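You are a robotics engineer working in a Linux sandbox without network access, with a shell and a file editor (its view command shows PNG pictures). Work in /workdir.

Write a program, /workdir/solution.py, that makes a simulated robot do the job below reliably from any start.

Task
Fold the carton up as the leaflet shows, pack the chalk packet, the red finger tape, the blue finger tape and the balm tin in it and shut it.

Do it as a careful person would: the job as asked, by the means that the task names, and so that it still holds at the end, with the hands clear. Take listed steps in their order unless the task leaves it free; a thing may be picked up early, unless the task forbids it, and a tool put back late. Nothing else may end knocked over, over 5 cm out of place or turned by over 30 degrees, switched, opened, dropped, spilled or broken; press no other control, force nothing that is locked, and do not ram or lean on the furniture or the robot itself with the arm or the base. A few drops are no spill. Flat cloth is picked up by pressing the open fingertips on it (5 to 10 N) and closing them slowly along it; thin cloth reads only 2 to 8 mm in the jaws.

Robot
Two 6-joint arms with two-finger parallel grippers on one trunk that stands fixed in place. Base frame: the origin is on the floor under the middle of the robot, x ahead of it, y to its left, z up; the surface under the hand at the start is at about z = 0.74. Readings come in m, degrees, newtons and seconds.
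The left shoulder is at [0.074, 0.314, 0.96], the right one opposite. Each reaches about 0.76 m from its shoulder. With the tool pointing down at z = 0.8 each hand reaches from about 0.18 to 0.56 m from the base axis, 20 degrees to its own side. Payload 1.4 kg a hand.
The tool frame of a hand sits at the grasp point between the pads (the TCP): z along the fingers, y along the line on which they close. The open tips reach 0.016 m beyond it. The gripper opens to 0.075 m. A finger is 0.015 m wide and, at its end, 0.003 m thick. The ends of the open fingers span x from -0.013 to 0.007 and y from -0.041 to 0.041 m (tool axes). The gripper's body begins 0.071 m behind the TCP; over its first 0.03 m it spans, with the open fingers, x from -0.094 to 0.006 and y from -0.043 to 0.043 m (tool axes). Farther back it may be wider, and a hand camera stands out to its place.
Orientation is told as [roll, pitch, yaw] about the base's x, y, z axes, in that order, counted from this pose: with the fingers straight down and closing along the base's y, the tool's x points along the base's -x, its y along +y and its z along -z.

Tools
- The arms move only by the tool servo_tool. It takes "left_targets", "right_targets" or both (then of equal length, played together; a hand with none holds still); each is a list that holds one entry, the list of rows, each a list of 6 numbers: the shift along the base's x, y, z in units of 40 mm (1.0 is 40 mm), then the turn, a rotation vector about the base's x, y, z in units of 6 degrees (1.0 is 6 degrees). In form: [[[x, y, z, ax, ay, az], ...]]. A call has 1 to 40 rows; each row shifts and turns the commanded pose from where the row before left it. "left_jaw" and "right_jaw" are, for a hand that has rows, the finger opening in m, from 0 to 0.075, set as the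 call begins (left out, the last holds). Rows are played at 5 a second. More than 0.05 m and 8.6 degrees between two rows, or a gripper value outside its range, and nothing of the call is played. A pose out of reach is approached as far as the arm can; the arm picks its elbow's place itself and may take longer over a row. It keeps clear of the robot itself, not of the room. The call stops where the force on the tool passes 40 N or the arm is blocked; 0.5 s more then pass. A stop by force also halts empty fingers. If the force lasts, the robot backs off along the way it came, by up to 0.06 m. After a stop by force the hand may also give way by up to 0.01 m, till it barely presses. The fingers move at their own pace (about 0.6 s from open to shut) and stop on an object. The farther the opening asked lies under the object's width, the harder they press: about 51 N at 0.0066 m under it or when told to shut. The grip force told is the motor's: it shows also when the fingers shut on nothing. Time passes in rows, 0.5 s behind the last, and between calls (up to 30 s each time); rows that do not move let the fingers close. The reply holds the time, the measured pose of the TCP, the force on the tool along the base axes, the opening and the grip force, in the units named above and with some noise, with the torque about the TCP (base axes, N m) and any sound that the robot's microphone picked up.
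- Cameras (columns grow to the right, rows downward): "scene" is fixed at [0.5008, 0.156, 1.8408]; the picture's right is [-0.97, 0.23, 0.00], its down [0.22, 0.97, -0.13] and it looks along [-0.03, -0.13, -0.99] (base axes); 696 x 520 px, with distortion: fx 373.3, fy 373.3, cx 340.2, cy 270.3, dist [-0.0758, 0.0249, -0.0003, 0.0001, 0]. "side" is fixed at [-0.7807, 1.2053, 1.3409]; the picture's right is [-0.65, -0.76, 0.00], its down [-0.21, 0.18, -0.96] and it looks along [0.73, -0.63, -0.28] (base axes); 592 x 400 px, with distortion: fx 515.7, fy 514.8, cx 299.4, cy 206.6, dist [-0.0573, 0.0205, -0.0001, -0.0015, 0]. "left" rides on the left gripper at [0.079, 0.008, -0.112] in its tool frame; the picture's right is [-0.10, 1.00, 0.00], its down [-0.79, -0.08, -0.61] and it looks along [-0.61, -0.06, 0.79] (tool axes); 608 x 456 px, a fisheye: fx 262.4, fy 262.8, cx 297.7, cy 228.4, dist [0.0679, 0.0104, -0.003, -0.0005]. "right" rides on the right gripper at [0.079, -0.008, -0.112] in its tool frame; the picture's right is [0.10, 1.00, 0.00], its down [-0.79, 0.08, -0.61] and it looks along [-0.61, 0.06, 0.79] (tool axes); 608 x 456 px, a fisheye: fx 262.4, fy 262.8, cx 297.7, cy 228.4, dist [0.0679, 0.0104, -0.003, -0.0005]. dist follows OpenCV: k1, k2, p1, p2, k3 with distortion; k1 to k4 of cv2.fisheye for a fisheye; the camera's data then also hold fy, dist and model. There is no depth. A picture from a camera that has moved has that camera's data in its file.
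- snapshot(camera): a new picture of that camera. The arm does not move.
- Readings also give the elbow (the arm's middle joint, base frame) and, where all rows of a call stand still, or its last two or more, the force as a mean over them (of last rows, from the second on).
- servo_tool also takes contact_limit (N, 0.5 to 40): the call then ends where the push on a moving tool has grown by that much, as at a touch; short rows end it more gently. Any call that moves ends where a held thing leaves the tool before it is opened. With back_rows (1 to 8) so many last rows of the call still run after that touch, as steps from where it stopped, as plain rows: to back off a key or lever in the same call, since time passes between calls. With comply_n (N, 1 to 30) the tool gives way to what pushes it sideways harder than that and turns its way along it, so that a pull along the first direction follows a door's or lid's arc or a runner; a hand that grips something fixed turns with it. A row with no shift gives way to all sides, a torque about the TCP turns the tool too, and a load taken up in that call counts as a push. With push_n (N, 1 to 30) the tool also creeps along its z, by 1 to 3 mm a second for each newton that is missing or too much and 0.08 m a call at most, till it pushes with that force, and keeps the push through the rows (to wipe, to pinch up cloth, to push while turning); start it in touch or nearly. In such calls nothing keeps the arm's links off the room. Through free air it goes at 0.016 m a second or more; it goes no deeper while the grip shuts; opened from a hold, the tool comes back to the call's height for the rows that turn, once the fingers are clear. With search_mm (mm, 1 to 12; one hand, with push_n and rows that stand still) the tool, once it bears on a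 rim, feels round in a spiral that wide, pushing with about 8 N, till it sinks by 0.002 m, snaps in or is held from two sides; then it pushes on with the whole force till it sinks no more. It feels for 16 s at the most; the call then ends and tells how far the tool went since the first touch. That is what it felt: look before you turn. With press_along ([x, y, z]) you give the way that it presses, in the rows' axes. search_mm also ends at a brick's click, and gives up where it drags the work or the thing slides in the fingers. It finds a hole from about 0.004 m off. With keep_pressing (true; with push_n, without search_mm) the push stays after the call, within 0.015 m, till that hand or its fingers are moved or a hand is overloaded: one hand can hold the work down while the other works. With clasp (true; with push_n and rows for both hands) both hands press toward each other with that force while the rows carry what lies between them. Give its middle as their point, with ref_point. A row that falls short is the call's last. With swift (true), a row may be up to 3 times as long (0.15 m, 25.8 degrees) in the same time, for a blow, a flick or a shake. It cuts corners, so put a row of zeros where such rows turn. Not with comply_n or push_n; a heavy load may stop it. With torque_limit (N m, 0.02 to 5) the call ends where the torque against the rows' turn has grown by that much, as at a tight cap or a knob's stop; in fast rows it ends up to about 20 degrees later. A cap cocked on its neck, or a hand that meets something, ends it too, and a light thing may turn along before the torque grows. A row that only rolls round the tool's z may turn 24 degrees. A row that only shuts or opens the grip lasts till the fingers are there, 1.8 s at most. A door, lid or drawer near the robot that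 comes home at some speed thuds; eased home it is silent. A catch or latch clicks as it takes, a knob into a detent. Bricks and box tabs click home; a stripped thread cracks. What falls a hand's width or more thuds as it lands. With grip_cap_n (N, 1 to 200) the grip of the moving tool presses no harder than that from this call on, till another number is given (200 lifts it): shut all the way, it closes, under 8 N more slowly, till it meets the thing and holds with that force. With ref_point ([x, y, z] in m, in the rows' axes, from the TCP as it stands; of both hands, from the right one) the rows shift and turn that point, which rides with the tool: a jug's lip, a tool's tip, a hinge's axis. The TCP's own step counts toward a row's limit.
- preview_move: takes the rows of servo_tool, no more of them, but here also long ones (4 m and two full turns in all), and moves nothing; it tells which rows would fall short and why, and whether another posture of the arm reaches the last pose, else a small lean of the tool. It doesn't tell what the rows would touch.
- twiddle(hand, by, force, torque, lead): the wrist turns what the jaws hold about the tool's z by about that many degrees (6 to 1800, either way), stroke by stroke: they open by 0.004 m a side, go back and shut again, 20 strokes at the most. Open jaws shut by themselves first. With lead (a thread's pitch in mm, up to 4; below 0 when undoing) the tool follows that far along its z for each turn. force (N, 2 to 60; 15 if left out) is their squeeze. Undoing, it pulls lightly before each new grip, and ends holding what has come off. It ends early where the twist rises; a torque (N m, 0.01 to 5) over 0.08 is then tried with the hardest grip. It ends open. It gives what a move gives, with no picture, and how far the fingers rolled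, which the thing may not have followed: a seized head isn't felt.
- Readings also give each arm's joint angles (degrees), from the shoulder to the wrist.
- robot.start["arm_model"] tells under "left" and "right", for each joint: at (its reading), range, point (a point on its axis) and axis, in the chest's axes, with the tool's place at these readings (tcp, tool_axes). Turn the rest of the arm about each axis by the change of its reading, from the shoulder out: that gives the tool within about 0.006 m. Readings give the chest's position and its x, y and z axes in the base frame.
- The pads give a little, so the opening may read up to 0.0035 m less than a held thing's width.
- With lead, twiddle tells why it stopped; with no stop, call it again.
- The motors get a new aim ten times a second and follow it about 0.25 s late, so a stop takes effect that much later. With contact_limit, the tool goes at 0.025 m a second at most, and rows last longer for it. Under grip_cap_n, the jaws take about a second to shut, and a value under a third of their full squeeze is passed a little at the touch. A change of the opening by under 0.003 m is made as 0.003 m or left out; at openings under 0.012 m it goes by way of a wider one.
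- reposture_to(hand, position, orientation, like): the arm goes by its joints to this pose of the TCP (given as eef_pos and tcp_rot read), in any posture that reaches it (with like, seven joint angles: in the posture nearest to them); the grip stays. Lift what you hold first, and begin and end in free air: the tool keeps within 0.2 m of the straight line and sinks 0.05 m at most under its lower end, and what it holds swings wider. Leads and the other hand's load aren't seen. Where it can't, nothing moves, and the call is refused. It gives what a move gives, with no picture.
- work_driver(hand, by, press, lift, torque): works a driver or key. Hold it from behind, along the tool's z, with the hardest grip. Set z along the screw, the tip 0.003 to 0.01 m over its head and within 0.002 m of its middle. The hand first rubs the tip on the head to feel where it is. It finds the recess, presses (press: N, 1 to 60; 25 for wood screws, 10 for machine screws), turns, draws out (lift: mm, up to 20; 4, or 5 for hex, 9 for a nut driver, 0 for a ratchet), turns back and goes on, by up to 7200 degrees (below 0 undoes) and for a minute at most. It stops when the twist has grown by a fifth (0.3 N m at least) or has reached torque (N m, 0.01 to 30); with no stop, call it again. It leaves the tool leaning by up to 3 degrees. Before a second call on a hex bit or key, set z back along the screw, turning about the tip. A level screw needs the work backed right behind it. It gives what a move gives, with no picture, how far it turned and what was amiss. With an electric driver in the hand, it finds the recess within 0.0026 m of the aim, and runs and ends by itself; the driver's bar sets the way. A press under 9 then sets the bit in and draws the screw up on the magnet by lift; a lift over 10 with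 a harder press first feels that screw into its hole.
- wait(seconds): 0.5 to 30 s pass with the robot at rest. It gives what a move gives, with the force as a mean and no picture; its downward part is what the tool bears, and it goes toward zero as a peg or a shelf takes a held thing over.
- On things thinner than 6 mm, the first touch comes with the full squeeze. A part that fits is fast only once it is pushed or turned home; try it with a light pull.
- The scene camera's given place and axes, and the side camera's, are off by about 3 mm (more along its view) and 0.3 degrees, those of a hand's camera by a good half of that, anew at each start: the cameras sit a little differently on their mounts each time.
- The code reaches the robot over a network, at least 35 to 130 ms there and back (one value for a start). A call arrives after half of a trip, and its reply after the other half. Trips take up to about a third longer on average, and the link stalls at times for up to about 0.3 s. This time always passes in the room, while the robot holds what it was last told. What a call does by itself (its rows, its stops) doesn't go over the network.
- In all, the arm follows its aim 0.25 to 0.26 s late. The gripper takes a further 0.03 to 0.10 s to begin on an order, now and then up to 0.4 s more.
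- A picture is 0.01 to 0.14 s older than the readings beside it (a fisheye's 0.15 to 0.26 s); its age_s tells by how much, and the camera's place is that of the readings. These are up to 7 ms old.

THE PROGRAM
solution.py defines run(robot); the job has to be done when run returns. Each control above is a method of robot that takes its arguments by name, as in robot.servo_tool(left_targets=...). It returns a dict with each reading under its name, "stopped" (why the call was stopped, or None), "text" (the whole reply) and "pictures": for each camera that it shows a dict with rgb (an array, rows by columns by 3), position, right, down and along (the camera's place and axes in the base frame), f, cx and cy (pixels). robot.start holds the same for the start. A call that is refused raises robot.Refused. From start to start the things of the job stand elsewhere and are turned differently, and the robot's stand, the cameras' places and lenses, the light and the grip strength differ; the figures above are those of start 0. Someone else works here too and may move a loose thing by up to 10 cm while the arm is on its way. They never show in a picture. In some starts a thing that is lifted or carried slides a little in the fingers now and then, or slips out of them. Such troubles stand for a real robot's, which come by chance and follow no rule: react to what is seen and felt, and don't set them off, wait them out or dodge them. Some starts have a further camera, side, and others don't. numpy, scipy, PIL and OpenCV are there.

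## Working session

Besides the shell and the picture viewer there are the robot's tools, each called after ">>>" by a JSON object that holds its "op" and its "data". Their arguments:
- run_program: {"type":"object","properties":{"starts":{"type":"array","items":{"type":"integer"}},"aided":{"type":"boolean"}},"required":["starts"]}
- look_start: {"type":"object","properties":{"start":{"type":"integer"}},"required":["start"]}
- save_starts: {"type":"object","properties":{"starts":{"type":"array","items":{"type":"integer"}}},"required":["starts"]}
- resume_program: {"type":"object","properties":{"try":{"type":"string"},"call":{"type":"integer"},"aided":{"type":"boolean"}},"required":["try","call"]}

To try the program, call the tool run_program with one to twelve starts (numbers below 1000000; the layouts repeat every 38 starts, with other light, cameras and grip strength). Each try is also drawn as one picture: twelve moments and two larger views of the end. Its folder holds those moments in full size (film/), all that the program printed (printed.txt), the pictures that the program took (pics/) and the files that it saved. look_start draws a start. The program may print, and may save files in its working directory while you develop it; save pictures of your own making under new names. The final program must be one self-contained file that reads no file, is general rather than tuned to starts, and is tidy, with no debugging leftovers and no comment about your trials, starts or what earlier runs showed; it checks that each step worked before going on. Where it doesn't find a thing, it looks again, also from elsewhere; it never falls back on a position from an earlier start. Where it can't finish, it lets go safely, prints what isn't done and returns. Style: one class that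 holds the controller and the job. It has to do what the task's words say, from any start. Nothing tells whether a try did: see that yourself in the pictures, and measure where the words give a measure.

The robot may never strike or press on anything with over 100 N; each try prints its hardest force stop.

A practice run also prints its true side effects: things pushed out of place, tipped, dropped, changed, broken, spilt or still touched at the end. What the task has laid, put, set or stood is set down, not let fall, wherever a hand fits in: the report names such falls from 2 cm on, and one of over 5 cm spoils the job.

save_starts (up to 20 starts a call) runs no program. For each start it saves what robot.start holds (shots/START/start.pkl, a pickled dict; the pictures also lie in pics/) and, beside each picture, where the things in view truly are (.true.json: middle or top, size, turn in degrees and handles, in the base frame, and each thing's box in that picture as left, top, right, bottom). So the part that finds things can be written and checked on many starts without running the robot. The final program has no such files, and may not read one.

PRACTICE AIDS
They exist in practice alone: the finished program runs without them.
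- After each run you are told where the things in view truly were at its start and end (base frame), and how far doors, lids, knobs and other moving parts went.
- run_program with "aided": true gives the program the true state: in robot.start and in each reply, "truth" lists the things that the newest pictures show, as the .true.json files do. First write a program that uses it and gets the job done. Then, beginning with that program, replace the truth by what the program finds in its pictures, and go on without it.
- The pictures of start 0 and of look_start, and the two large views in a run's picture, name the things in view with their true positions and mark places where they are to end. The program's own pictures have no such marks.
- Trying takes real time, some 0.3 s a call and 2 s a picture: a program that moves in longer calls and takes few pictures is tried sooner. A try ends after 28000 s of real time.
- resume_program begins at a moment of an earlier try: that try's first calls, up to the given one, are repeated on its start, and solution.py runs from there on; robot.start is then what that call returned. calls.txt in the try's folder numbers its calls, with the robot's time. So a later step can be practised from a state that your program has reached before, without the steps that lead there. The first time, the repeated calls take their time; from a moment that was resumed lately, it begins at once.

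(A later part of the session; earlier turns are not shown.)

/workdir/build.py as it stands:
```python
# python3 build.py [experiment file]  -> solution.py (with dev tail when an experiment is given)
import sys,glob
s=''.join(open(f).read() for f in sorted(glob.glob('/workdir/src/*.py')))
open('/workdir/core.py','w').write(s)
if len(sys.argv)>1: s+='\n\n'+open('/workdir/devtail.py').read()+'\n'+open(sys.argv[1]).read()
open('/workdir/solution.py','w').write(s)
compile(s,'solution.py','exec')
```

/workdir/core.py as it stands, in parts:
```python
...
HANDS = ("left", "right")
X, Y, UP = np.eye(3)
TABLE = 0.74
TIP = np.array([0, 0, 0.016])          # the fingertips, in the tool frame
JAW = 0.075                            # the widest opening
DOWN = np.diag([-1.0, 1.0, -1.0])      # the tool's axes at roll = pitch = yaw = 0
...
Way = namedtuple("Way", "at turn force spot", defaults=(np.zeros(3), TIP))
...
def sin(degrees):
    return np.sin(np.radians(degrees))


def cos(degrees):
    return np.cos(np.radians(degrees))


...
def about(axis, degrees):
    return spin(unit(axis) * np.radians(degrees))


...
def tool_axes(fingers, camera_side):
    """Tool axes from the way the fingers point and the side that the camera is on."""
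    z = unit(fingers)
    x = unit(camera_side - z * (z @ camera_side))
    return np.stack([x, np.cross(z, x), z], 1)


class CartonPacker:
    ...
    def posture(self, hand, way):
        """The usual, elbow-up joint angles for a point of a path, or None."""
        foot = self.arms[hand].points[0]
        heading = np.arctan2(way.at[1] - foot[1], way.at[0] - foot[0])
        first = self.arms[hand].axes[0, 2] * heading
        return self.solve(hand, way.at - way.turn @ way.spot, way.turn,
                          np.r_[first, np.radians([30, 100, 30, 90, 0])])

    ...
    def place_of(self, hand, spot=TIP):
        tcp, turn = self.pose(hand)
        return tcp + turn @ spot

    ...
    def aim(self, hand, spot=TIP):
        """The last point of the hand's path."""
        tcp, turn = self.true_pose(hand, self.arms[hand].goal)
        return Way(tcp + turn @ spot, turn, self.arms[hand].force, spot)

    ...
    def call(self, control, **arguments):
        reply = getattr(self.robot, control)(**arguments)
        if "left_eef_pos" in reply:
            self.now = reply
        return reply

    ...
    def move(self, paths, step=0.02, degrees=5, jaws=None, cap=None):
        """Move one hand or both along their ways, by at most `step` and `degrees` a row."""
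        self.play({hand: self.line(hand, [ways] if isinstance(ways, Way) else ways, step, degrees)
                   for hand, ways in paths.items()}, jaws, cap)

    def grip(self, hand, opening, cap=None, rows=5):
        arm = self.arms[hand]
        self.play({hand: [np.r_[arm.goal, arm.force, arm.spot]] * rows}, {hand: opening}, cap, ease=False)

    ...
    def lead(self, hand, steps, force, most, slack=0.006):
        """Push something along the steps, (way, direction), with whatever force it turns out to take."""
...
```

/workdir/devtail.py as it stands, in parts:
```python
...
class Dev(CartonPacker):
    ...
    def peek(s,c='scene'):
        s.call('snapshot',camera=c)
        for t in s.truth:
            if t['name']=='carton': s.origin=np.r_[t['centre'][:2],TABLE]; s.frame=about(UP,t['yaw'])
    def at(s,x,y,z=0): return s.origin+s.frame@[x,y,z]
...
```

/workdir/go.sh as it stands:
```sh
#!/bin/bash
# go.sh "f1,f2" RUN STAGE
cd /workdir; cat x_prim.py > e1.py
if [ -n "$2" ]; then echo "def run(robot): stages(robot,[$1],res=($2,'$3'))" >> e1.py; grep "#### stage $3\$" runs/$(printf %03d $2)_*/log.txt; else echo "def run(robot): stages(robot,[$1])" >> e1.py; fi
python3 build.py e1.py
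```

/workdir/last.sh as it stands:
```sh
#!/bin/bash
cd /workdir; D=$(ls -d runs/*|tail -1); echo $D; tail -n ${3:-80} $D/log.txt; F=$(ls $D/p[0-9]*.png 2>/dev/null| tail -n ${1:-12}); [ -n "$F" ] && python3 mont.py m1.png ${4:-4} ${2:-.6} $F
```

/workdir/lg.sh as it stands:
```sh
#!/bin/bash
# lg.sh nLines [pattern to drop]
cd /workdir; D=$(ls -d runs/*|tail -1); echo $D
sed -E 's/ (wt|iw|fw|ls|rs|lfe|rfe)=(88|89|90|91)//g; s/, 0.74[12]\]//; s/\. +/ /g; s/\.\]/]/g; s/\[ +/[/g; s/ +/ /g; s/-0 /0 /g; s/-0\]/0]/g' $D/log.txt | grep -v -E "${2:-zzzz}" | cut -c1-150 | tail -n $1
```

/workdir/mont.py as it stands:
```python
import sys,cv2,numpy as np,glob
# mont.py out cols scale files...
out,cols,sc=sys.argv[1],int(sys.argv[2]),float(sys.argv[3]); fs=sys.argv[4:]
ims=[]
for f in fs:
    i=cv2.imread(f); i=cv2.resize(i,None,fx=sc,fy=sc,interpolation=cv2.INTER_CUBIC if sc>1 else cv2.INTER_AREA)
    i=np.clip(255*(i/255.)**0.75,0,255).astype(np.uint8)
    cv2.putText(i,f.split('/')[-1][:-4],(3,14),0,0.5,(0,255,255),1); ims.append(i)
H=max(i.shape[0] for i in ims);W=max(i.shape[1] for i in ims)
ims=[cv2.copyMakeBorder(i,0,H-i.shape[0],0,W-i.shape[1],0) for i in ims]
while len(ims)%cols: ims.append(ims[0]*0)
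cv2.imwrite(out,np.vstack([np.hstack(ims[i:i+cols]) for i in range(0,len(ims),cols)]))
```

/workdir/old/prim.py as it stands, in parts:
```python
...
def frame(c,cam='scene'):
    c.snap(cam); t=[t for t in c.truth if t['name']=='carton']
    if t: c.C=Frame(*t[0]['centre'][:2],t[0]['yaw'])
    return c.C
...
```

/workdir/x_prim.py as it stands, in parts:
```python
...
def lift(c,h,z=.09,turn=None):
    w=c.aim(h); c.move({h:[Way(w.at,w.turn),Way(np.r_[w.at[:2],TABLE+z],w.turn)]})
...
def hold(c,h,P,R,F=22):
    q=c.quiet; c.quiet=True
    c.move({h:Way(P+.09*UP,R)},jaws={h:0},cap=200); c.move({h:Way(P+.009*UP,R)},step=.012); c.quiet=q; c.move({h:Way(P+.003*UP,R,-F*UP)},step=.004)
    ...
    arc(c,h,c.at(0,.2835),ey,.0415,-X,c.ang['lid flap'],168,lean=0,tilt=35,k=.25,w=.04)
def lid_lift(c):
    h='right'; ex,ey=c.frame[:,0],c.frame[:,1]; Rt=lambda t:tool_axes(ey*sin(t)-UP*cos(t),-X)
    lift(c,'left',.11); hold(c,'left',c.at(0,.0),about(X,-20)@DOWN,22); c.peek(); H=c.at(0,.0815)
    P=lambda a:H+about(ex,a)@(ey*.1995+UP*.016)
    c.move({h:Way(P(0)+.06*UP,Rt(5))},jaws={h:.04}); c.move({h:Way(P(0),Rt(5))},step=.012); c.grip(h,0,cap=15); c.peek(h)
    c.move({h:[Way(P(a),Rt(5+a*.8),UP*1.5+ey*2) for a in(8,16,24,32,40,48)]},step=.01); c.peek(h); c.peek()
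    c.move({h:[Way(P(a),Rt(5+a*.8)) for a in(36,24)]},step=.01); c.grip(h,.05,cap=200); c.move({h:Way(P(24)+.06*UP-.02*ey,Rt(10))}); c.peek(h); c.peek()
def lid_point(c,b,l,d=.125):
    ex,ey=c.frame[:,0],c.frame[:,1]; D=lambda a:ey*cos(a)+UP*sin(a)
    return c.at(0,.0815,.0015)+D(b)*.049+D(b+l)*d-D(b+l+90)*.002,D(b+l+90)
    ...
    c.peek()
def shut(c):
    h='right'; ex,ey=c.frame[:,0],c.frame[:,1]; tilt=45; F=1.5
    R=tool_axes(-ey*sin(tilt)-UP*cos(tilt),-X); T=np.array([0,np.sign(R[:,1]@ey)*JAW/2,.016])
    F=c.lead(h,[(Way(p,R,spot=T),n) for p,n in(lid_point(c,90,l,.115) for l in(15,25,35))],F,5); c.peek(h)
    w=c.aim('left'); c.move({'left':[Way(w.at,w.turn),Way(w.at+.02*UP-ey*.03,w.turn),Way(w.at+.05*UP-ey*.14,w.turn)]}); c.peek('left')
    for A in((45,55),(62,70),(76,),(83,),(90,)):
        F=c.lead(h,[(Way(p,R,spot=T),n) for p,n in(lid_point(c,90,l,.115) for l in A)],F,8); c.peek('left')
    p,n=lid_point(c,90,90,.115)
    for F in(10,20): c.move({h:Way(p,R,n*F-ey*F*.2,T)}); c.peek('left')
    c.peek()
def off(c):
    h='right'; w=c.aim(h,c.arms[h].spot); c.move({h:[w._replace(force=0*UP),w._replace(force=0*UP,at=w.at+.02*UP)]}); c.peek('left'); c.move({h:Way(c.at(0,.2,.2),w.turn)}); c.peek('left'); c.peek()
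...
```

```bash
cd /workdir && cat off.py; cat > t1.py <<'E'
from off import *
print([ (h,np.degrees(c.arms[h].limits).round().tolist()) for h in HANDS][1])
o=np.array([.39,.082,.74]); F=about(UP,180); ex,ey=F[:,0],F[:,1]
for sx in(1,-1):
  for cam in (ey,-X,-ey):
    for a,lean in((0,0),(30,0),(60,10),(90,25),(100,35)):
        p=o+F@[sx*.092,.0815,0]+about(ex,a)@(ey*.11+UP*.016)
        if cam is not ey: continue
        R=tool_axes(ey*sin(lean)-UP*cos(lean),cam); q=c.posture('right',Way(p,R))
        print(sx,a,lean,None if q is None else np.degrees(q).round())
for a,t in((0,5),(24,24),(32,30),(40,37),(48,43)):
    p=o+F@[0,.0815,0]+about(ex,a)@(ey*.1995+UP*.016); q=c.posture('right',Way(p,tool_axes(ey*sin(t)-UP*cos(t),-X))); print(a,t,None if q is None else np.degrees(q).round())
E
python3 t1.py
```

```text
import pickle,sys
sys.path.insert(0,'/workdir')
from core import *
np.set_printoptions(precision=3,suppress=True,linewidth=200)
def mk(n=23):
    class R: start=pickle.load(open(f'/workdir/shots/{n}/start.pkl','rb'))
    return CartonPacker(R)
def feas(c,h,ways):
    q=c.posture(h,ways[0]); m=99; el=0; px=9
    for w in ways:
        if q is None: return None
        q=c.solve(h,w.at-w.turn@w.spot,w.turn,q)
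        if q is None: return None
        L=c.arms[h].limits; m=min(m,np.degrees(np.minimum(q-L[:,0],L[:,1]-q))[[0,1,3,4,5]].min()); el=max(el,np.degrees(q[2]))
        p,R=c.chain(h,q)[:2]; px=min(px,*[(p+R@v)[0] for v in([-.044,.075,-.09],[-.044,-.075,-.09],[.1,0,-.12])])
    return round(m),round(el),round(px,2)
def feas(c,h,ways):
    q=c.posture(h,ways[0]); m=99; el=999; px=9
    for w in ways:
        if q is None: return None
        q=c.solve(h,w.at-w.turn@w.spot,w.turn,q)
        if q is None: return None
        L=c.arms[h].limits; m=min(m,np.degrees(np.minimum(q-L[:,0],L[:,1]-q))[[0,1,3,4,5]].min()); el=min(el,np.degrees(q[2]))
        p,R=c.chain(h,q)[:2]; px=min(px,*[(p+R@v)[0] for v in([-.044,.075,-.09],[-.044,-.075,-.09],[.1,0,-.12])])
    return f'{m:.0f},{el:.0f},{px:.2f}'Traceback (most recent call last):
  File "/workdir/t1.py", line 2, in <module>
    print([ (h,np.degrees(c.arms[h].limits).round().tolist()) for h in HANDS][1])
                          ^
NameError: name 'c' is not defined
```

```bash
cd /workdir && sed -i '1a c=mk()' t1.py && python3 t1.py
```

```text
('right', [[-148.0, 173.0], [-88.0, 118.0], [2.0, 175.0], [-88.0, 88.0], [2.0, 178.0], [-118.0, 118.0]])
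1 0 0 [ 45.  30. 118.  32.  90. -45.]
1 30 0 [ 47.  26. 109.  45.  90. -43.]
1 60 10 [ 55.  38.  85.  66.  96. -35.]
1 90 25 None
1 100 35 None
-1 0 0 [ 29.  59.  65.  57.  90. -61.]
-1 30 0 [ 31.  58.  53.  69.  90. -59.]
-1 60 10 None
-1 90 25 None
-1 100 35 None
0 5 [ 17.  40. 100.  41.  95.  17.]
24 24 [ 28.  43.  79.  70. 111.  30.]
32 30 [ 32.  47.  68.  81. 115.  35.]
40 37 None
48 43 None
```

```bash
cd /workdir && python3 - <<'E'
s=open('x_prim.py').read()
old=s[s.index("def lid_lift(c):"):s.index("def lid_point")]
new='''def lid_lift(c):
    h='right'; ex,ey=c.frame[:,0],c.frame[:,1]; R=tool_axes(-UP,ey)
    lift(c,'left',.11); hold(c,'left',c.at(0,-.01),about(X,-20)@DOWN,22); c.peek(); H=c.at(.090,.0815,.0015)
    P=lambda a:H+about(ex,a)@(ey*.12+UP*.018)
    c.move({h:[Way(c.at(0,.3,.1),DOWN),Way(P(0)+.06*UP,R)]},jaws={h:.04}); c.move({h:Way(P(0),R)},step=.012); c.grip(h,0,cap=10); c.peek(h)
    c.move({h:[Way(P(a),R,about(ex,a)@(UP*2.5+ey*2)) for a in np.arange(8,61,8.5)]},step=.01); c.peek(h); c.peek()
    c.move({h:[Way(P(a),R) for a in(50,40,30)]},step=.01); c.grip(h,.04,cap=200); c.move({h:Way(P(30)+.07*UP-.03*ey,R)}); c.peek(h); c.move({h:Way(c.at(0,.33,.17),DOWN)}); c.peek()
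'''
s=s.replace(old,new); open('x_prim.py','w').write(s)
E
./go.sh "lid_lift" 52 lid_lift
```

```text
693 #### stage lid_lift
```

>>> {"op": "resume_program", "data": {"try": "runs/052_start23", "call": 693, "aided": true}}

```text
start 23: the program ran to its end; ended at 869 s after 28 calls; force stops 0; side effects: kit box is still touched; picture: runs/054_start23/film.png
truly, at the start (base frame, m): carton middle [0.348, 0.058, 0.741], turned -174.0 degrees; chalk packet middle [0.317, 0.348, 0.752], turned -179.0 degrees; carton inside top [0.348, 0.057, 0.743], turned -174.0 degrees; finger tape middle [0.357, 0.425, 0.75], turned -7.0 degrees; finger tape middle [0.62, -0.343, 0.75], turned 4.0 degrees; balm tin middle [0.534, -0.228, 0.75], turned 34.0 degrees; carton inner wall middle [0.332, 0.219, 0.741], turned to -0.0 degrees (shut 90.0, open 0.0); carton wall top middle [0.335, 0.192, 0.741], turned to -0.0 degrees (shut 90.0, open 0.0); carton front wall middle [0.338, 0.164, 0.741], turned to -0.0 degrees (shut 90.0, open 0.0); carton left front ear middle [0.458, 0.177, 0.741], turned to -0.0 degrees (shut 90.0, open 0.0); carton right back ear middle [0.238, -0.059, 0.741], turned to 0.0 degrees (shut 90.0, open 0.0); carton right front ear middle [0.217, 0.153, 0.741], turned to -0.0 degrees (shut 90.0, open 0.0); carton right lid wing middle [0.259, -0.162, 0.741], turned to 0.0 degrees (shut 90.0, open 0.0); carton back wall middle [0.359, -0.047, 0.741], turned to -0.0 degrees (shut 90.0, open 0.0); carton right side middle [0.228, 0.046, 0.741], turned to 0.0 degrees (shut 90.0, open 0.0); carton lid middle [0.369, -0.148, 0.741], turned to 0.0 degrees (shut 90.0, open 0.0)
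truly, at the end (base frame, m): carton middle [0.384, 0.08, 0.741], turned -178.0 degrees; chalk packet middle [0.317, 0.348, 0.752], turned -179.0 degrees; carton inside top [0.384, 0.078, 0.743], turned -178.0 degrees; finger tape middle [0.357, 0.425, 0.75], turned -7.0 degrees; finger tape middle [0.62, -0.343, 0.75], turned 4.0 degrees; balm tin middle [0.534, -0.228, 0.75], turned 34.0 degrees; carton inner wall middle [0.381, 0.155, 0.767], turned to 90.3 degrees (shut 90.0, open 0.0); carton front wall middle [0.381, 0.162, 0.766], turned to 89.4 degrees (shut 90.0, open 0.0); carton wall top middle [0.381, 0.159, 0.791], turned to 88.9 degrees (shut 90.0, open 0.0); carton right front ear middle [0.315, 0.157, 0.765], turned to 89.6 degrees (shut 90.0, open 0.0); carton right side middle [0.288, 0.077, 0.766], turned to 91.5 degrees (shut 90.0, open 0.0); carton left side middle [0.48, 0.083, 0.766], turned to 90.1 degrees (shut 90.0, open 0.0); carton right back ear middle [0.317, 0.002, 0.765], turned to 94.3 degrees (shut 90.0, open 0.0); carton left back ear middle [0.455, 0.003, 0.766], turned to 87.5 degrees (shut 90.0, open 0.0); carton lid flap middle [0.391, -0.186, 0.819], turned to 97.9 degrees (shut 90.0, open 0.0); carton back wall middle [0.387, -0.025, 0.749], turned to 17.7 degrees (shut 90.0, open 0.0)
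truly, parts that move: carton inner wall turns from 90 (shut) to 0 (open) degrees: -0 at the start, -0 to 90.3 on the way, 90.3 at the end; carton wall top turns from 90 (shut) to 0 (open) degrees: -0 at the start, -0 to 88.9 on the way, 88.9 at the end; carton front wall turns from 90 (shut) to 0 (open) degrees: -0 at the start, -0 to 89.4 on the way, 89.4 at the end; carton left front ear turns from 90 (shut) to 0 (open) degrees: -0 at the start, -0 to 89.6 on the way, 89.6 at the end; carton right back ear turns from 90 (shut) to 0 (open) degrees: 0 at the start, 0 to 94.3 on the way, 94.3 at the end; carton right front ear turns from 90 (shut) to 0 (open) degrees: -0 at the start, -0 to 89.6 on the way, 89.6 at the end; carton right lid wing turns from 90 (shut) to 0 (open) degrees: 0 at the start, 0 to 97 on the way, 90.7 at the end; carton back wall turns from 90 (shut) to 0 (open) degrees: -0 at the start, -0 to 58.6 on the way, 17.7 at the end
```

```bash
cd /workdir && ./lg.sh 80 " l \["; ./last.sh 6 .7 0 3
```

```text
runs/054_start23
693 #### stage lid_lift
702 scene rs=92 lf=98 rbe=94 lbe=87 ([0.384, 0.08, -178.0, 0)
704 r [299 -124 819] err [-1.8 0.3 -0.6] dr [0 0 0] F [0 0 1] w 40.3 g 0.1
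706 r [295 -127 757] err [-5.7 -2.2 -2.4] dr [0 1 0] F [0 0 1] w 40.3 g 0.0
707 r [296 -128 754] err [-4.6 -3.1 -5.4] dr [0 1 0] F [0 0 4] w 2.9 g 7.9
708 right rlw=90 rs=92 rbe=94 lf=98 ([0.384, 0.08, -178.0, 0)
710 r [294 -47 847] err [-4.8 4 -7 ] dr [0 1 0] F [1 1 5] w 2.9 g 8.4
711 right rlw=91 rs=92 l=1 rbe=94 bw=59 lf=98 ([0.384, 0.08, -178.0, 0)
712 scene rlw=91 rs=92 l=1 rbe=94 bw=59 lf=98 ([0.384, 0.08, -178.0, 0)
714 r [298 -96 818] err [-2.1 3.7 0.6] dr [2 1 0] F [0 -1 2] w 2.9 g 8.4
715 r [297 -98 816] err [-3.7 1.2 -1 ] dr [1 1 0] F [0 -1 3] w 39.7 g 0.1
717 r [296 -66 887] err [-2.8 3.9 0.2] dr [1 1 0] F [1 -1 1] w 39.7 g 0.1
718 right rs=92 rbe=94 rlw=91 lbe=88 bw=18 l=-1 ([0.384, 0.08, -178.0, 0)
720 r [394 -251 909] err [-1.7 -1.5 -1 ] dr [0 1 0] F [0 0 0] w 39.7 g 0.0
721 scene rs=92 rbe=94 lbe=88 lf=98 bw=18 l=-1 ([0.384, 0.08, -178.0, 0)
721 #### stage end
runs/054_start23
```

```bash
cd /workdir; ./go.sh "back_up,shut,off" 54 end
```

```text
721 #### stage end
```

>>> {"op": "resume_program", "data": {"try": "runs/054_start23", "call": 721, "aided": true}}

```text
start 23: the program ran to its end; ended at 896 s after 31 calls; force stops 0; side effects: kit box is still touched; kit box lid is still touched; picture: runs/055_start23/film.png
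truly, at the start (base frame, m): carton middle [0.348, 0.058, 0.741], turned -174.0 degrees; chalk packet middle [0.317, 0.348, 0.752], turned -179.0 degrees; carton inside top [0.348, 0.057, 0.743], turned -174.0 degrees; finger tape middle [0.357, 0.425, 0.75], turned -7.0 degrees; finger tape middle [0.62, -0.343, 0.75], turned 4.0 degrees; balm tin middle [0.534, -0.228, 0.75], turned 34.0 degrees; carton inner wall middle [0.332, 0.219, 0.741], turned to -0.0 degrees (shut 90.0, open 0.0); carton wall top middle [0.335, 0.192, 0.741], turned to -0.0 degrees (shut 90.0, open 0.0); carton front wall middle [0.338, 0.164, 0.741], turned to -0.0 degrees (shut 90.0, open 0.0); carton left front ear middle [0.458, 0.177, 0.741], turned to -0.0 degrees (shut 90.0, open 0.0); carton right back ear middle [0.238, -0.059, 0.741], turned to 0.0 degrees (shut 90.0, open 0.0); carton right front ear middle [0.217, 0.153, 0.741], turned to -0.0 degrees (shut 90.0, open 0.0); carton right lid wing middle [0.259, -0.162, 0.741], turned to 0.0 degrees (shut 90.0, open 0.0); carton back wall middle [0.359, -0.047, 0.741], turned to -0.0 degrees (shut 90.0, open 0.0); carton right side middle [0.228, 0.046, 0.741], turned to 0.0 degrees (shut 90.0, open 0.0); carton lid middle [0.369, -0.148, 0.741], turned to 0.0 degrees (shut 90.0, open 0.0)
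truly, at the end (base frame, m): carton middle [0.384, 0.08, 0.741], turned -178.0 degrees; chalk packet middle [0.317, 0.348, 0.752], turned -179.0 degrees; carton inside top [0.384, 0.078, 0.743], turned -178.0 degrees; finger tape middle [0.357, 0.425, 0.75], turned -7.0 degrees; finger tape middle [0.62, -0.343, 0.75], turned 4.0 degrees; balm tin middle [0.534, -0.228, 0.75], turned 34.0 degrees; carton lid flap middle [0.384, 0.075, 0.922], turned to 97.9 degrees (shut 90.0, open 0.0); carton front wall middle [0.381, 0.162, 0.766], turned to 89.4 degrees (shut 90.0, open 0.0); carton wall top middle [0.381, 0.159, 0.791], turned to 88.9 degrees (shut 90.0, open 0.0); carton lid middle [0.385, 0.028, 0.861], turned to 21.8 degrees (shut 90.0, open 0.0); carton right side middle [0.288, 0.077, 0.766], turned to 91.5 degrees (shut 90.0, open 0.0); carton back wall middle [0.386, -0.001, 0.766], turned to 90.6 degrees (shut 90.0, open 0.0); carton left side middle [0.48, 0.083, 0.766], turned to 90.1 degrees (shut 90.0, open 0.0); carton right back ear middle [0.317, 0.002, 0.765], turned to 94.3 degrees (shut 90.0, open 0.0); carton left lid wing middle [0.474, 0.049, 0.857], turned to 97.0 degrees (shut 90.0, open 0.0); carton right lid wing middle [0.293, 0.044, 0.857], turned to 90.7 degrees (shut 90.0, open 0.0)
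truly, parts that move: carton inner wall turns from 90 (shut) to 0 (open) degrees: -0 at the start, -0 to 90.3 on the way, 90.3 at the end; carton wall top turns from 90 (shut) to 0 (open) degrees: -0 at the start, -0 to 88.9 on the way, 88.9 at the end; carton front wall turns from 90 (shut) to 0 (open) degrees: -0 at the start, -0 to 89.4 on the way, 89.4 at the end; carton left front ear turns from 90 (shut) to 0 (open) degrees: -0 at the start, -0 to -0 on the way, -0 at the end; carton right back ear turns from 90 (shut) to 0 (open) degrees: 0 at the start, 0 to 94.3 on the way, 94.3 at the end; carton right front ear turns from 90 (shut) to 0 (open) degrees: -0 at the start, -0 to 89.6 on the way, 89.6 at the end; carton right lid wing turns from 90 (shut) to 0 (open) degrees: 0 at the start, 0 to 97 on the way, 90.7 at the end; carton back wall turns from 90 (shut) to 0 (open) degrees: -0 at the start, -0 to 90.6 on the way, 90.6 at the end
```

```bash
cd /workdir && ./lg.sh 80 " l \["; ./last.sh 16 .5 0 4
```

```text
runs/055_start23
721 #### stage back_up
723 r [390 -177 769] err [-3.3 -0.2 -1.3] dr [0 0 0] F [0 0 1] w 74.9 g 0.1
724 right lf=98 l=-2 rs=92 llw=97 rlw=91 ([0.384, 0.08, -178.0, 0)
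726 r [394 -166 801] err [1.1 3.5 4.8] dr [1 0 0] F [0 0 1] w 74.9 g 0.1
728 r [393 -155 827] err [0.5 2.3 2.7] dr [1 0 0] F [0 0 0] w 74.9 g 0.3
730 r [392 -141 851] err [0.2 -0.4 0.8] dr [0 0 0] F [0 0 0] w 74.9 g 0.1
731 right lf=98 l=3 rs=92 llw=97 rlw=91 ([0.384, 0.08, -178.0, 0)
733 r [391 -122 871] err [-0.2 -1.7 -1.8] dr [-1 0 0] F [0 0 1] w 74.9 g 0.5
735 r [388 -98 891] err [-2.3 -2.8 -0.6] dr [-1 1 0] F [0 1 0] w 74.9 g 0.4
737 r [388 -68 906] err [-1 -0.3 0 ] dr [0 0 0] F [0 1 0] w 74.9 g 0.5
738 right lf=98 l=9 rs=92 bw=61 rbe=94 ([0.384, 0.08, -178.0, 0)
740 r [389 -39 914] err [0.8 -0.3 -0.8] dr [0 0 0] F [0 1 0] w 74.9 g 0.3
742 r [387 -7 918] err [0.3 0.7 0 ] dr [0 0 0] F [0 1 0] w 74.9 g 0.6
744 r [386 17 917] err [-0.2 0.1 -0.4] dr [0 0 0] F [0 1 0] w 74.9 g 0.3
745 right lf=98 l=9 rs=92 bw=89 rbe=94 lbe=90 llw=97 ([0.384, 0.08, -178.0, 0)
746 scene lf=98 l=9 rs=92 bw=89 rbe=94 lbe=90 llw=97 ([0.384, 0.08, -178.0, 0)
746 #### stage shut
748 r [383 26 901] err [-3.3 -0.1 -1.4] dr [0 1 0] F [0 1 0] w 74.9 g 0.0
750 r [385 43 896] err [-0.5 -2.7 0.5] dr [0 0 0] F [0 2 -2] w 74.9 g 0.1
751 !! SHORT right hand would fall short: row 2, 3, 4, 5 (row 2: the arm would meet the other arm; short by 0.005 m and 0.0 degrees; no clear posture 
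751 EXC [('stages', 373), ('shut', 632), ('lead', 321), ('move', 244), ('play', 356), ('play', 269), ('send', 291)] Fault('a move would fall short')
752 scene lf=98 l=22 rs=92 bw=91 rbe=94 llw=97 rlw=91 ([0.384, 0.08, -178.0, 0)
runs/055_start23
```

View /workdir/m1.png

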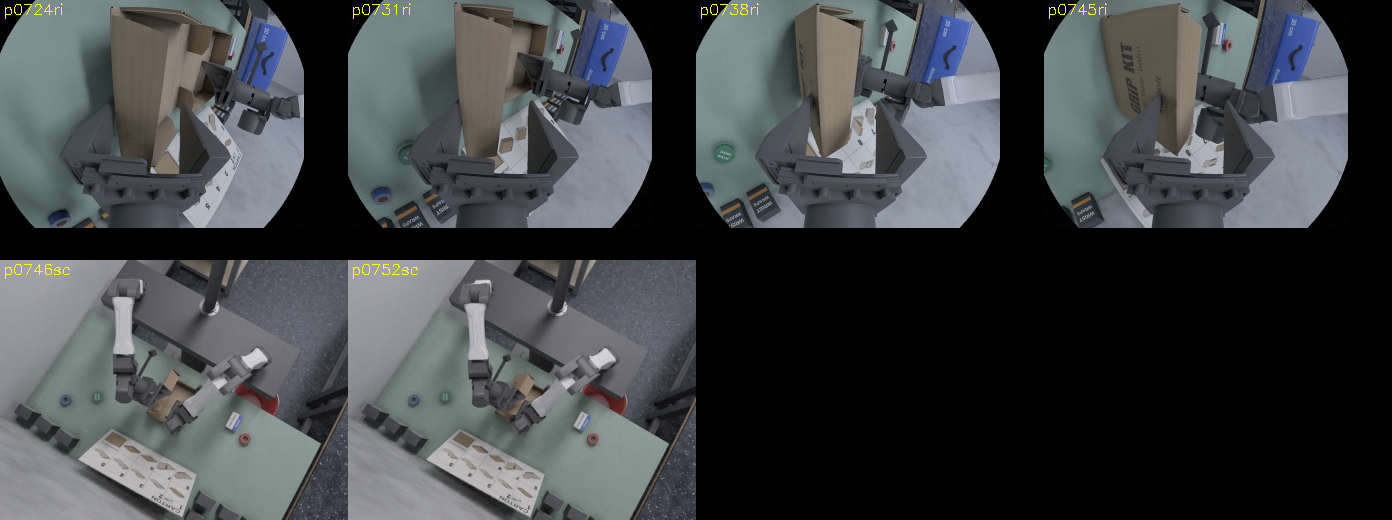

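```bash
cd /workdir && python3 - <<'E'
s=open('x_prim.py').read()
old=s[s.index("def shut(c):"):s.index("def off(c)")]
new='''def back_off(c):
    h='right'; ex,ey=c.frame[:,0],c.frame[:,1]; tilt=45
    R=tool_axes(-ey*sin(tilt)-UP*cos(tilt),-X); T=np.array([0,np.sign(R[:,1]@ey)*JAW/2,.016])
    c.call('wait',seconds=15)
    c.move({h:[Way(lid_point(c,a,0,.128)[0],R,spot=T) for a in(80,70,60,50,40,30)]},step=.01); c.peek()
    lift(c,'left',.11); hold(c,'left',c.at(0,-.080,.05),HL,12); c.peek()
def shut(c):
    h='right'; ex,ey=c.frame[:,0],c.frame[:,1]; tilt=45; F=1.5; D=lambda a:ey*cos(a)+UP*sin(a)
    R=tool_axes(-ey*sin(tilt)-UP*cos(tilt),-X); T=np.array([0,np.sign(R[:,1]@ey)*JAW/2,.016])
    def S(b,l,N=0,d=.125):
        p,n=lid_point(c,b,l,d); return Way(p,R,-D(b+l)*N,T),n
    F=c.lead(h,[S(b,5) for b in(50,65,80,90)],F,5); c.peek()
    F=c.lead(h,[S(90,l,2) for l in(15,25,35)],F,5); c.peek()
    w=c.aim('left'); c.move({'left':[Way(w.at,w.turn),Way(w.at+.02*UP-ey*.03,w.turn),Way(w.at+.05*UP-ey*.14,w.turn)]}); c.peek('left')
    for A in((45,55),(62,70),(76,),(83,),(90,)):
        F=c.lead(h,[S(90,l,2*(l<70)) for l in A],F,8); c.peek('left')
    p,n=lid_point(c,90,90,.125)
    if c.place_of(h,T)[2]>TABLE+.04:
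      for F in(10,20): c.move({h:Way(p,R,n*F-ey*F*.2,T)}); c.peek('left')
    c.peek()
'''
s=s.replace(old,new); open('x_prim.py','w').write(s)
E
./go.sh "back_off,shut,off" 55 shut
```

```text
746 #### stage shut
```

>>> {"op": "resume_program", "data": {"try": "runs/055_start23", "call": 746, "aided": true}}

```text
start 23: the program ran to its end; ended at 948 s after 38 calls; force stops 0; side effects: kit box lid is still touched; picture: runs/056_start23/film.png
truly, at the start (base frame, m): carton middle [0.348, 0.058, 0.741], turned -174.0 degrees; chalk packet middle [0.317, 0.348, 0.752], turned -179.0 degrees; carton inside top [0.348, 0.057, 0.743], turned -174.0 degrees; finger tape middle [0.357, 0.425, 0.75], turned -7.0 degrees; finger tape middle [0.62, -0.343, 0.75], turned 4.0 degrees; balm tin middle [0.534, -0.228, 0.75], turned 34.0 degrees; carton inner wall middle [0.332, 0.219, 0.741], turned to -0.0 degrees (shut 90.0, open 0.0); carton wall top middle [0.335, 0.192, 0.741], turned to -0.0 degrees (shut 90.0, open 0.0); carton front wall middle [0.338, 0.164, 0.741], turned to -0.0 degrees (shut 90.0, open 0.0); carton left front ear middle [0.458, 0.177, 0.741], turned to -0.0 degrees (shut 90.0, open 0.0); carton right back ear middle [0.238, -0.059, 0.741], turned to 0.0 degrees (shut 90.0, open 0.0); carton right front ear middle [0.217, 0.153, 0.741], turned to -0.0 degrees (shut 90.0, open 0.0); carton right lid wing middle [0.259, -0.162, 0.741], turned to 0.0 degrees (shut 90.0, open 0.0); carton back wall middle [0.359, -0.047, 0.741], turned to -0.0 degrees (shut 90.0, open 0.0); carton right side middle [0.228, 0.046, 0.741], turned to 0.0 degrees (shut 90.0, open 0.0); carton lid middle [0.369, -0.148, 0.741], turned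 to 0.0 degrees (shut 90.0, open 0.0)
truly, at the end (base frame, m): carton middle [0.381, 0.265, 0.742], turned -179.0 degrees; chalk packet middle [0.315, 0.371, 0.752], turned -179.0 degrees; carton inside top [0.381, 0.263, 0.743], turned -179.0 degrees; finger tape middle [0.357, 0.425, 0.75], turned -7.0 degrees; finger tape middle [0.62, -0.343, 0.75], turned 4.0 degrees; balm tin middle [0.534, -0.228, 0.75], turned 34.0 degrees; carton lid middle [0.384, 0.138, 0.858], turned to 15.6 degrees (shut 90.0, open 0.0); carton lid flap middle [0.384, 0.138, 0.934], turned to 98.2 degrees (shut 90.0, open 0.0); carton wall top middle [0.379, 0.343, 0.791], turned to 88.9 degrees (shut 90.0, open 0.0); carton left lid wing middle [0.473, 0.157, 0.866], turned to 96.9 degrees (shut 90.0, open 0.0); carton right lid wing middle [0.292, 0.153, 0.866], turned to 90.7 degrees (shut 90.0, open 0.0); carton inner wall middle [0.379, 0.339, 0.767], turned to 90.3 degrees (shut 90.0, open 0.0); carton front wall middle [0.379, 0.346, 0.766], turned to 89.4 degrees (shut 90.0, open 0.0); carton back wall middle [0.383, 0.17, 0.763], turned to 59.2 degrees (shut 90.0, open 0.0); carton right side middle [0.285, 0.262, 0.766], turned to 91.5 degrees (shut 90.0, open 0.0); carton left back ear middle [0.452, 0.187, 0.766], turned to 87.8 degrees (shut 90.0, open 0.0)
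truly, parts that move: carton inner wall turns from 90 (shut) to 0 (open) degrees: -0 at the start, -0 to 90.3 on the way, 90.3 at the end; carton wall top turns from 90 (shut) to 0 (open) degrees: -0 at the start, -0 to 88.9 on the way, 88.9 at the end; carton front wall turns from 90 (shut) to 0 (open) degrees: -0 at the start, -0 to 89.5 on the way, 89.4 at the end; carton left front ear turns from 90 (shut) to 0 (open) degrees: -0 at the start, -0 to -0 on the way, -0 at the end; carton right back ear turns from 90 (shut) to 0 (open) degrees: 0 at the start, 0 to 94.3 on the way, 94.3 at the end; carton right front ear turns from 90 (shut) to 0 (open) degrees: -0 at the start, -0 to 89.6 on the way, 89.6 at the end; carton right lid wing turns from 90 (shut) to 0 (open) degrees: 0 at the start, 0 to 90.7 on the way, 90.7 at the end; carton back wall turns from 90 (shut) to 0 (open) degrees: -0 at the start, -0 to 90 on the way, 59.2 at the end
```

```bash
cd /workdir && ./lg.sh 80 " l \["; ./last.sh 16 .5 0 4
```

```text
runs/056_start23
746 #### stage back_off
749 r [390 -158 826] err [-2 -2.1 -2.8] dr [-1 0 0] F [0 0 0] w 74.9 g 0.0
750 scene lf=98 rs=92 llw=97 rlw=91 ([0.383, 0.08, -178.0, 0)
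759 scene lf=98 llw=97 rlw=91 rs=92 ([0.383, 0.08, -178.0, 0)
759 #### stage shut
761 r [388 -102 885] err [-1.5 4.5 4.7] dr [1 0 0] F [0 0 1] w 74.9 g 0.1
763 r [390 -64 906] err [1.5 3 3.1] dr [1 0 0] F [0 0 0] w 74.9 g 0.7
765 r [388 -23 913] err [0.9 -0.5 -1.6] dr [0 0 0] F [0 0 0] w 74.9 g 0.2
767 r [386 6 914] err [0.3 -1.1 -1.4] dr [0 0 0] F [0 0 0] w 74.9 g 0.1
768 scene lf=98 l=6 llw=97 rlw=91 rs=92 ([0.383, 0.08, -178.0, 0)
770 r [384 20 899] err [-1.2 -8.7 -12.4] dr [-2 1 0] F [0 1 0] w 74.9 g 0.3
772 r [383 39 891] err [-1.1 -10.2 -13.1] dr [-3 1 -1] F [0 2 -1] w 74.9 g 0.3
774 r [382 60 881] err [-1.2 -8.6 -13.4] dr [-2 0 0] F [0 1 -1] w 74.9 g 0.5
775 scene lf=98 l=33 llw=97 rlw=91 rs=92 ([0.383, 0.08, 0.743], -178.0, 1)
778 left lf=98 l=20 llw=97 rlw=91 bw=81 lbe=89 ([0.382, 0.134, -180.0, 0)
780 r [378 127 861] err [-4 -12.2 -19 ] dr [-4 1 0] F [0 1 0] w 74.9 g 0.5
782 r [379 139 846] err [-3 -14.5 -17.8] dr [-4 1 -1] F [0 0 0] w 74.9 g 0.1
783 left l=16 lf=98 llw=97 rlw=91 bw=59 rs=92 ([0.381, 0.265, -179.0, 0)
783 EXC [('stages', 373), ('shut', 644), ('lead', 321), ('move', 244), ('line', 237)] Fault('the right hand cannot reach [0.381 0.243 0.856]')
784 scene l=16 lf=98 llw=97 rlw=91 bw=59 rs=92 ([0.381, 0.265, -179.0, 0)
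runs/056_start23
```

View /workdir/m1.png

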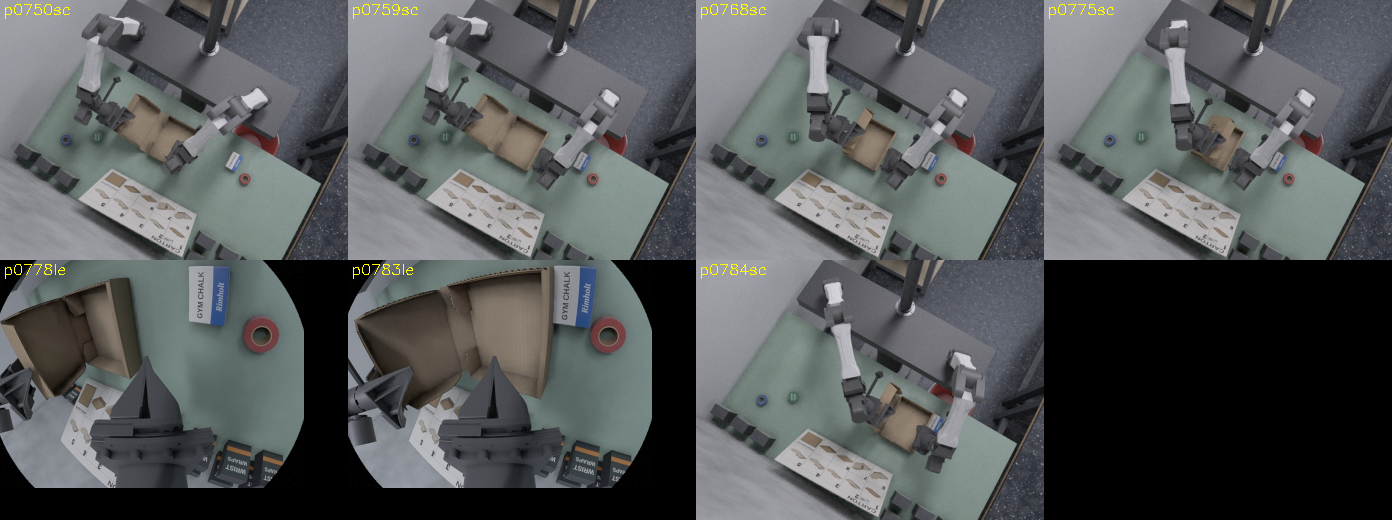

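```bash
cd /workdir; python3 - <<'E'
s=open('x_prim.py').read()
old=s[s.index("def shut(c):"):s.index("def off(c)")]
new='''def shut(c):
    h='right'; ex,ey=c.frame[:,0],c.frame[:,1]; tilt=45; F=1.5; D=lambda a:ey*cos(a)+UP*sin(a)
    R=tool_axes(-ey*sin(tilt)-UP*cos(tilt),-X); T=np.array([0,np.sign(R[:,1]@ey)*JAW/2,.016]); look=lambda k='left':c.call('snapshot',camera=k)
    def S(b,l,d=.125):
        p,n=lid_point(c,b,l,d); return Way(p,R,spot=T),n
    F=c.lead(h,[S(b,5) for b in(50,65,80,90)],F,5); look()
    T=TIP; c.move({h:S(90,8)[0]._replace(force=-ey)},jaws={h:0},step=.01); look()
    F=c.lead(h,[S(90,l,.115) for l in(20,35,50)],F,5); look()
    F=c.lead(h,[S(90,l,.11) for l in(60,68)],F,5); look()
    w=c.aim('left'); c.move({'left':[Way(w.at,w.turn),Way(w.at+.008*UP-ey*.03,w.turn),Way(w.at+.02*UP-ey*.09,w.turn)]}); look()
    for A in((76,),(83,),(90,)):
        F=c.lead(h,[S(90,l,.11) for l in A],F,8); look()
    p,n=lid_point(c,90,90,.11)
    if c.place_of(h,T)[2]>TABLE+.04:
      for F in(10,20): c.move({h:Way(p,R,n*F-ey*F*.2,T)}); look()
    c.peek()
'''
s=s.replace(old,new); open('x_prim.py','w').write(s)
E
./go.sh "shut,off" 56 shut
```

```text
759 #### stage shut
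```

>>> {"op": "resume_program", "data": {"try": "runs/056_start23", "call": 759, "aided": true}}

```text
start 23: the program ran to its end; ended at 965 s after 50 calls; force stops 0; side effects: none; picture: runs/057_start23/film.png
truly, at the start (base frame, m): carton middle [0.348, 0.058, 0.741], turned -174.0 degrees; chalk packet middle [0.317, 0.348, 0.752], turned -179.0 degrees; carton inside top [0.348, 0.057, 0.743], turned -174.0 degrees; finger tape middle [0.357, 0.425, 0.75], turned -7.0 degrees; finger tape middle [0.62, -0.343, 0.75], turned 4.0 degrees; balm tin middle [0.534, -0.228, 0.75], turned 34.0 degrees; carton inner wall middle [0.332, 0.219, 0.741], turned to -0.0 degrees (shut 90.0, open 0.0); carton wall top middle [0.335, 0.192, 0.741], turned to -0.0 degrees (shut 90.0, open 0.0); carton front wall middle [0.338, 0.164, 0.741], turned to -0.0 degrees (shut 90.0, open 0.0); carton left front ear middle [0.458, 0.177, 0.741], turned to -0.0 degrees (shut 90.0, open 0.0); carton right back ear middle [0.238, -0.059, 0.741], turned to 0.0 degrees (shut 90.0, open 0.0); carton right front ear middle [0.217, 0.153, 0.741], turned to -0.0 degrees (shut 90.0, open 0.0); carton right lid wing middle [0.259, -0.162, 0.741], turned to 0.0 degrees (shut 90.0, open 0.0); carton back wall middle [0.359, -0.047, 0.741], turned to -0.0 degrees (shut 90.0, open 0.0); carton right side middle [0.228, 0.046, 0.741], turned to 0.0 degrees (shut 90.0, open 0.0); carton lid middle [0.369, -0.148, 0.741], turned to 0.0 degrees (shut 90.0, open 0.0)
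truly, at the end (base frame, m): carton middle [0.385, 0.083, 0.741], turned -178.0 degrees; chalk packet middle [0.317, 0.348, 0.752], turned -179.0 degrees; carton inside top [0.385, 0.082, 0.743], turned -178.0 degrees; finger tape middle [0.357, 0.425, 0.75], turned -7.0 degrees; finger tape middle [0.62, -0.343, 0.75], turned 4.0 degrees; balm tin middle [0.534, -0.228, 0.75], turned 34.0 degrees; carton wall top middle [0.382, 0.162, 0.791], turned to 88.9 degrees (shut 90.0, open 0.0); carton front wall middle [0.382, 0.165, 0.766], turned to 89.4 degrees (shut 90.0, open 0.0); carton lid middle [0.388, -0.004, 0.853], turned to 55.8 degrees (shut 90.0, open 0.0); carton lid flap middle [0.387, 0.039, 0.917], turned to 97.8 degrees (shut 90.0, open 0.0); carton left lid wing middle [0.477, 0.018, 0.85], turned to 96.9 degrees (shut 90.0, open 0.0); carton right lid wing middle [0.296, 0.012, 0.85], turned to 90.7 degrees (shut 90.0, open 0.0); carton right side middle [0.289, 0.08, 0.766], turned to 91.5 degrees (shut 90.0, open 0.0); carton left side middle [0.482, 0.087, 0.766], turned to 90.1 degrees (shut 90.0, open 0.0); carton back wall middle [0.389, -0.013, 0.761], turned to 52.6 degrees (shut 90.0, open 0.0); carton left back ear middle [0.457, 0.007, 0.766], turned to 87.5 degrees (shut 90.0, open 0.0)
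truly, parts that move: carton inner wall turns from 90 (shut) to 0 (open) degrees: -0 at the start, -0 to 90.3 on the way, 90.3 at the end; carton wall top turns from 90 (shut) to 0 (open) degrees: -0 at the start, -0 to 88.9 on the way, 88.9 at the end; carton front wall turns from 90 (shut) to 0 (open) degrees: -0 at the start, -0 to 90.5 on the way, 89.4 at the end; carton left front ear turns from 90 (shut) to 0 (open) degrees: -0 at the start, -0 to -0 on the way, -0 at the end; carton right back ear turns from 90 (shut) to 0 (open) degrees: 0 at the start, 0 to 94.9 on the way, 90.7 at the end; carton right front ear turns from 90 (shut) to 0 (open) degrees: -0 at the start, -0 to 89.6 on the way, 89.6 at the end; carton right lid wing turns from 90 (shut) to 0 (open) degrees: 0 at the start, 0 to 90.7 on the way, 90.7 at the end; carton back wall turns from 90 (shut) to 0 (open) degrees: -0 at the start, -0 to 90.7 on the way, 52.6 at the end
```

```bash
cd /workdir && ./lg.sh 80 " l \["; ./last.sh 16 .5 0 4
```

```text
runs/057_start23
759 #### stage shut
761 r [389 -102 884] err [-0.3 4.5 3.8] dr [1 0 0] F [0 0 1] w 74.9 g 0.2
763 r [391 -63 907] err [2.7 3.7 4.3] dr [1 -1 0] F [0 0 0] w 74.9 g 0.2
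765 r [388 -23 912] err [1.4 -0.2 -1.8] dr [0 0 0] F [0 0 0] w 74.9 g 0.1
767 r [386 6 914] err [0 -1.4 -1.3] dr [0 0 0] F [0 0 1] w 74.9 g 0.9
768 left lf=98 l=6 llw=97 rlw=91 rs=92 bw=88 rbe=94 ([0.383, 0.08, -178.0, 0)
770 r [381 17 919] err [-4.1 2.6 4 ] dr [2 0 1] F [0 1 -2] w 0.0 g 42.8
771 left lf=98 l=9 rlw=91 llw=97 rs=92 bw=90 rbe=94 ([0.383, 0.08, -178.0, 0)
773 r [386 33 898] err [1 -3.3 -1 ] dr [-1 0 0] F [0 2 0] w 0.0 g 42.5
775 r [383 61 884] err [-0.4 -2 -2 ] dr [-1 0 0] F [0 1 0] w 0.0 g 42.3
777 r [382 82 861] err [-0.3 -3.1 -4.4] dr [-1 0 0] F [0 1 -1] w 0.0 g 42.8
778 left l=49 lf=98 llw=97 rlw=91 bw=91 rs=92 lbe=90 rbe=94 ([0.383, 0.08, 0.745], -178.0, 2)
780 r [382 90 845] err [-0.6 -2.2 -2.6] dr [-1 0 0] F [0 1 -1] w 0.0 g 42.6
782 r [382 98 830] err [-0.1 -1.9 -3.3] dr [-1 0 0] F [0 1 -1] w 0.0 g 42.6
783 left l=68 lf=98 llw=97 rlw=91 bw=90 rs=92 lbe=90 ([0.383, 0.08, -178.0, 0)
786 left l=68 lf=98 llw=97 rlw=91 bw=90 rs=92 lbe=90 ([0.384, 0.082, -178.0, 0)
788 r [383 105 822] err [1.4 0.9 2.8] dr [0 0 0] F [0 0 0] w 0.0 g 42.2
789 left l=74 lf=98 llw=97 rlw=91 bw=90 rs=92 lbe=90 ([0.384, 0.083, -178.0, 0)
791 r [385 111 811] err [2.8 3.2 4.7] dr [0 -1 0] F [0 0 -1] w 0.0 g 42.6
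792 left l=80 lf=98 llw=97 rlw=91 bw=90 rs=92 lbe=90 ([0.385, 0.085, -178.0, 0)
794 r [381 108 788] err [-1.4 -0.9 -4.4] dr [0 0 0] F [0 -1 -1] w 0.0 g 42.3
795 left l=92 lf=98 rlw=91 llw=97 bw=90 rs=92 rbe=94 ([0.385, 0.085, -178.0, 0)
797 r [383 109 790] err [0.6 0.9 -2.2] dr [0 0 0] F [0 1 -9] w 0.0 g 42.5
798 left l=92 lf=98 rlw=91 llw=97 bw=90 rs=92 rbe=94 ([0.385, 0.085, -178.0, 0)
800 r [382 110 792] err [-0.3 1.5 -0.5] dr [0 0 0] F [-1 3 -20] w 0.0 g 42.7
801 left l=92 lf=98 rlw=91 llw=97 bw=91 rs=92 rbe=95 ([0.385, 0.085, -178.0, 0)
802 scene l=92 lf=98 rlw=91 bw=91 rs=92 rbe=95 ([0.385, 0.085, -178.0, 0)
802 #### stage off
804 r [383 110 814] err [1.6 2 1.3] dr [0 0 0] F [0 0 0] w 0.0 g 42.5
805 left l=83 lf=98 rlw=91 bw=87 rs=92 rbe=92 ([0.386, 0.086, -178.0, 0)
807 r [395 -116 940] err [1.7 -2.2 0.2] dr [0 0 0] F [0 1 -1] w 0.0 g 42.2
808 left l=56 lf=98 llw=97 rlw=91 rs=92 bw=53 lbe=88 ([0.385, 0.083, -178.0, 0)
809 scene l=56 lf=98 llw=97 rlw=91 rs=92 bw=53 lbe=88 ([0.385, 0.083, -178.0, 0)
809 #### stage end
runs/057_start23
```

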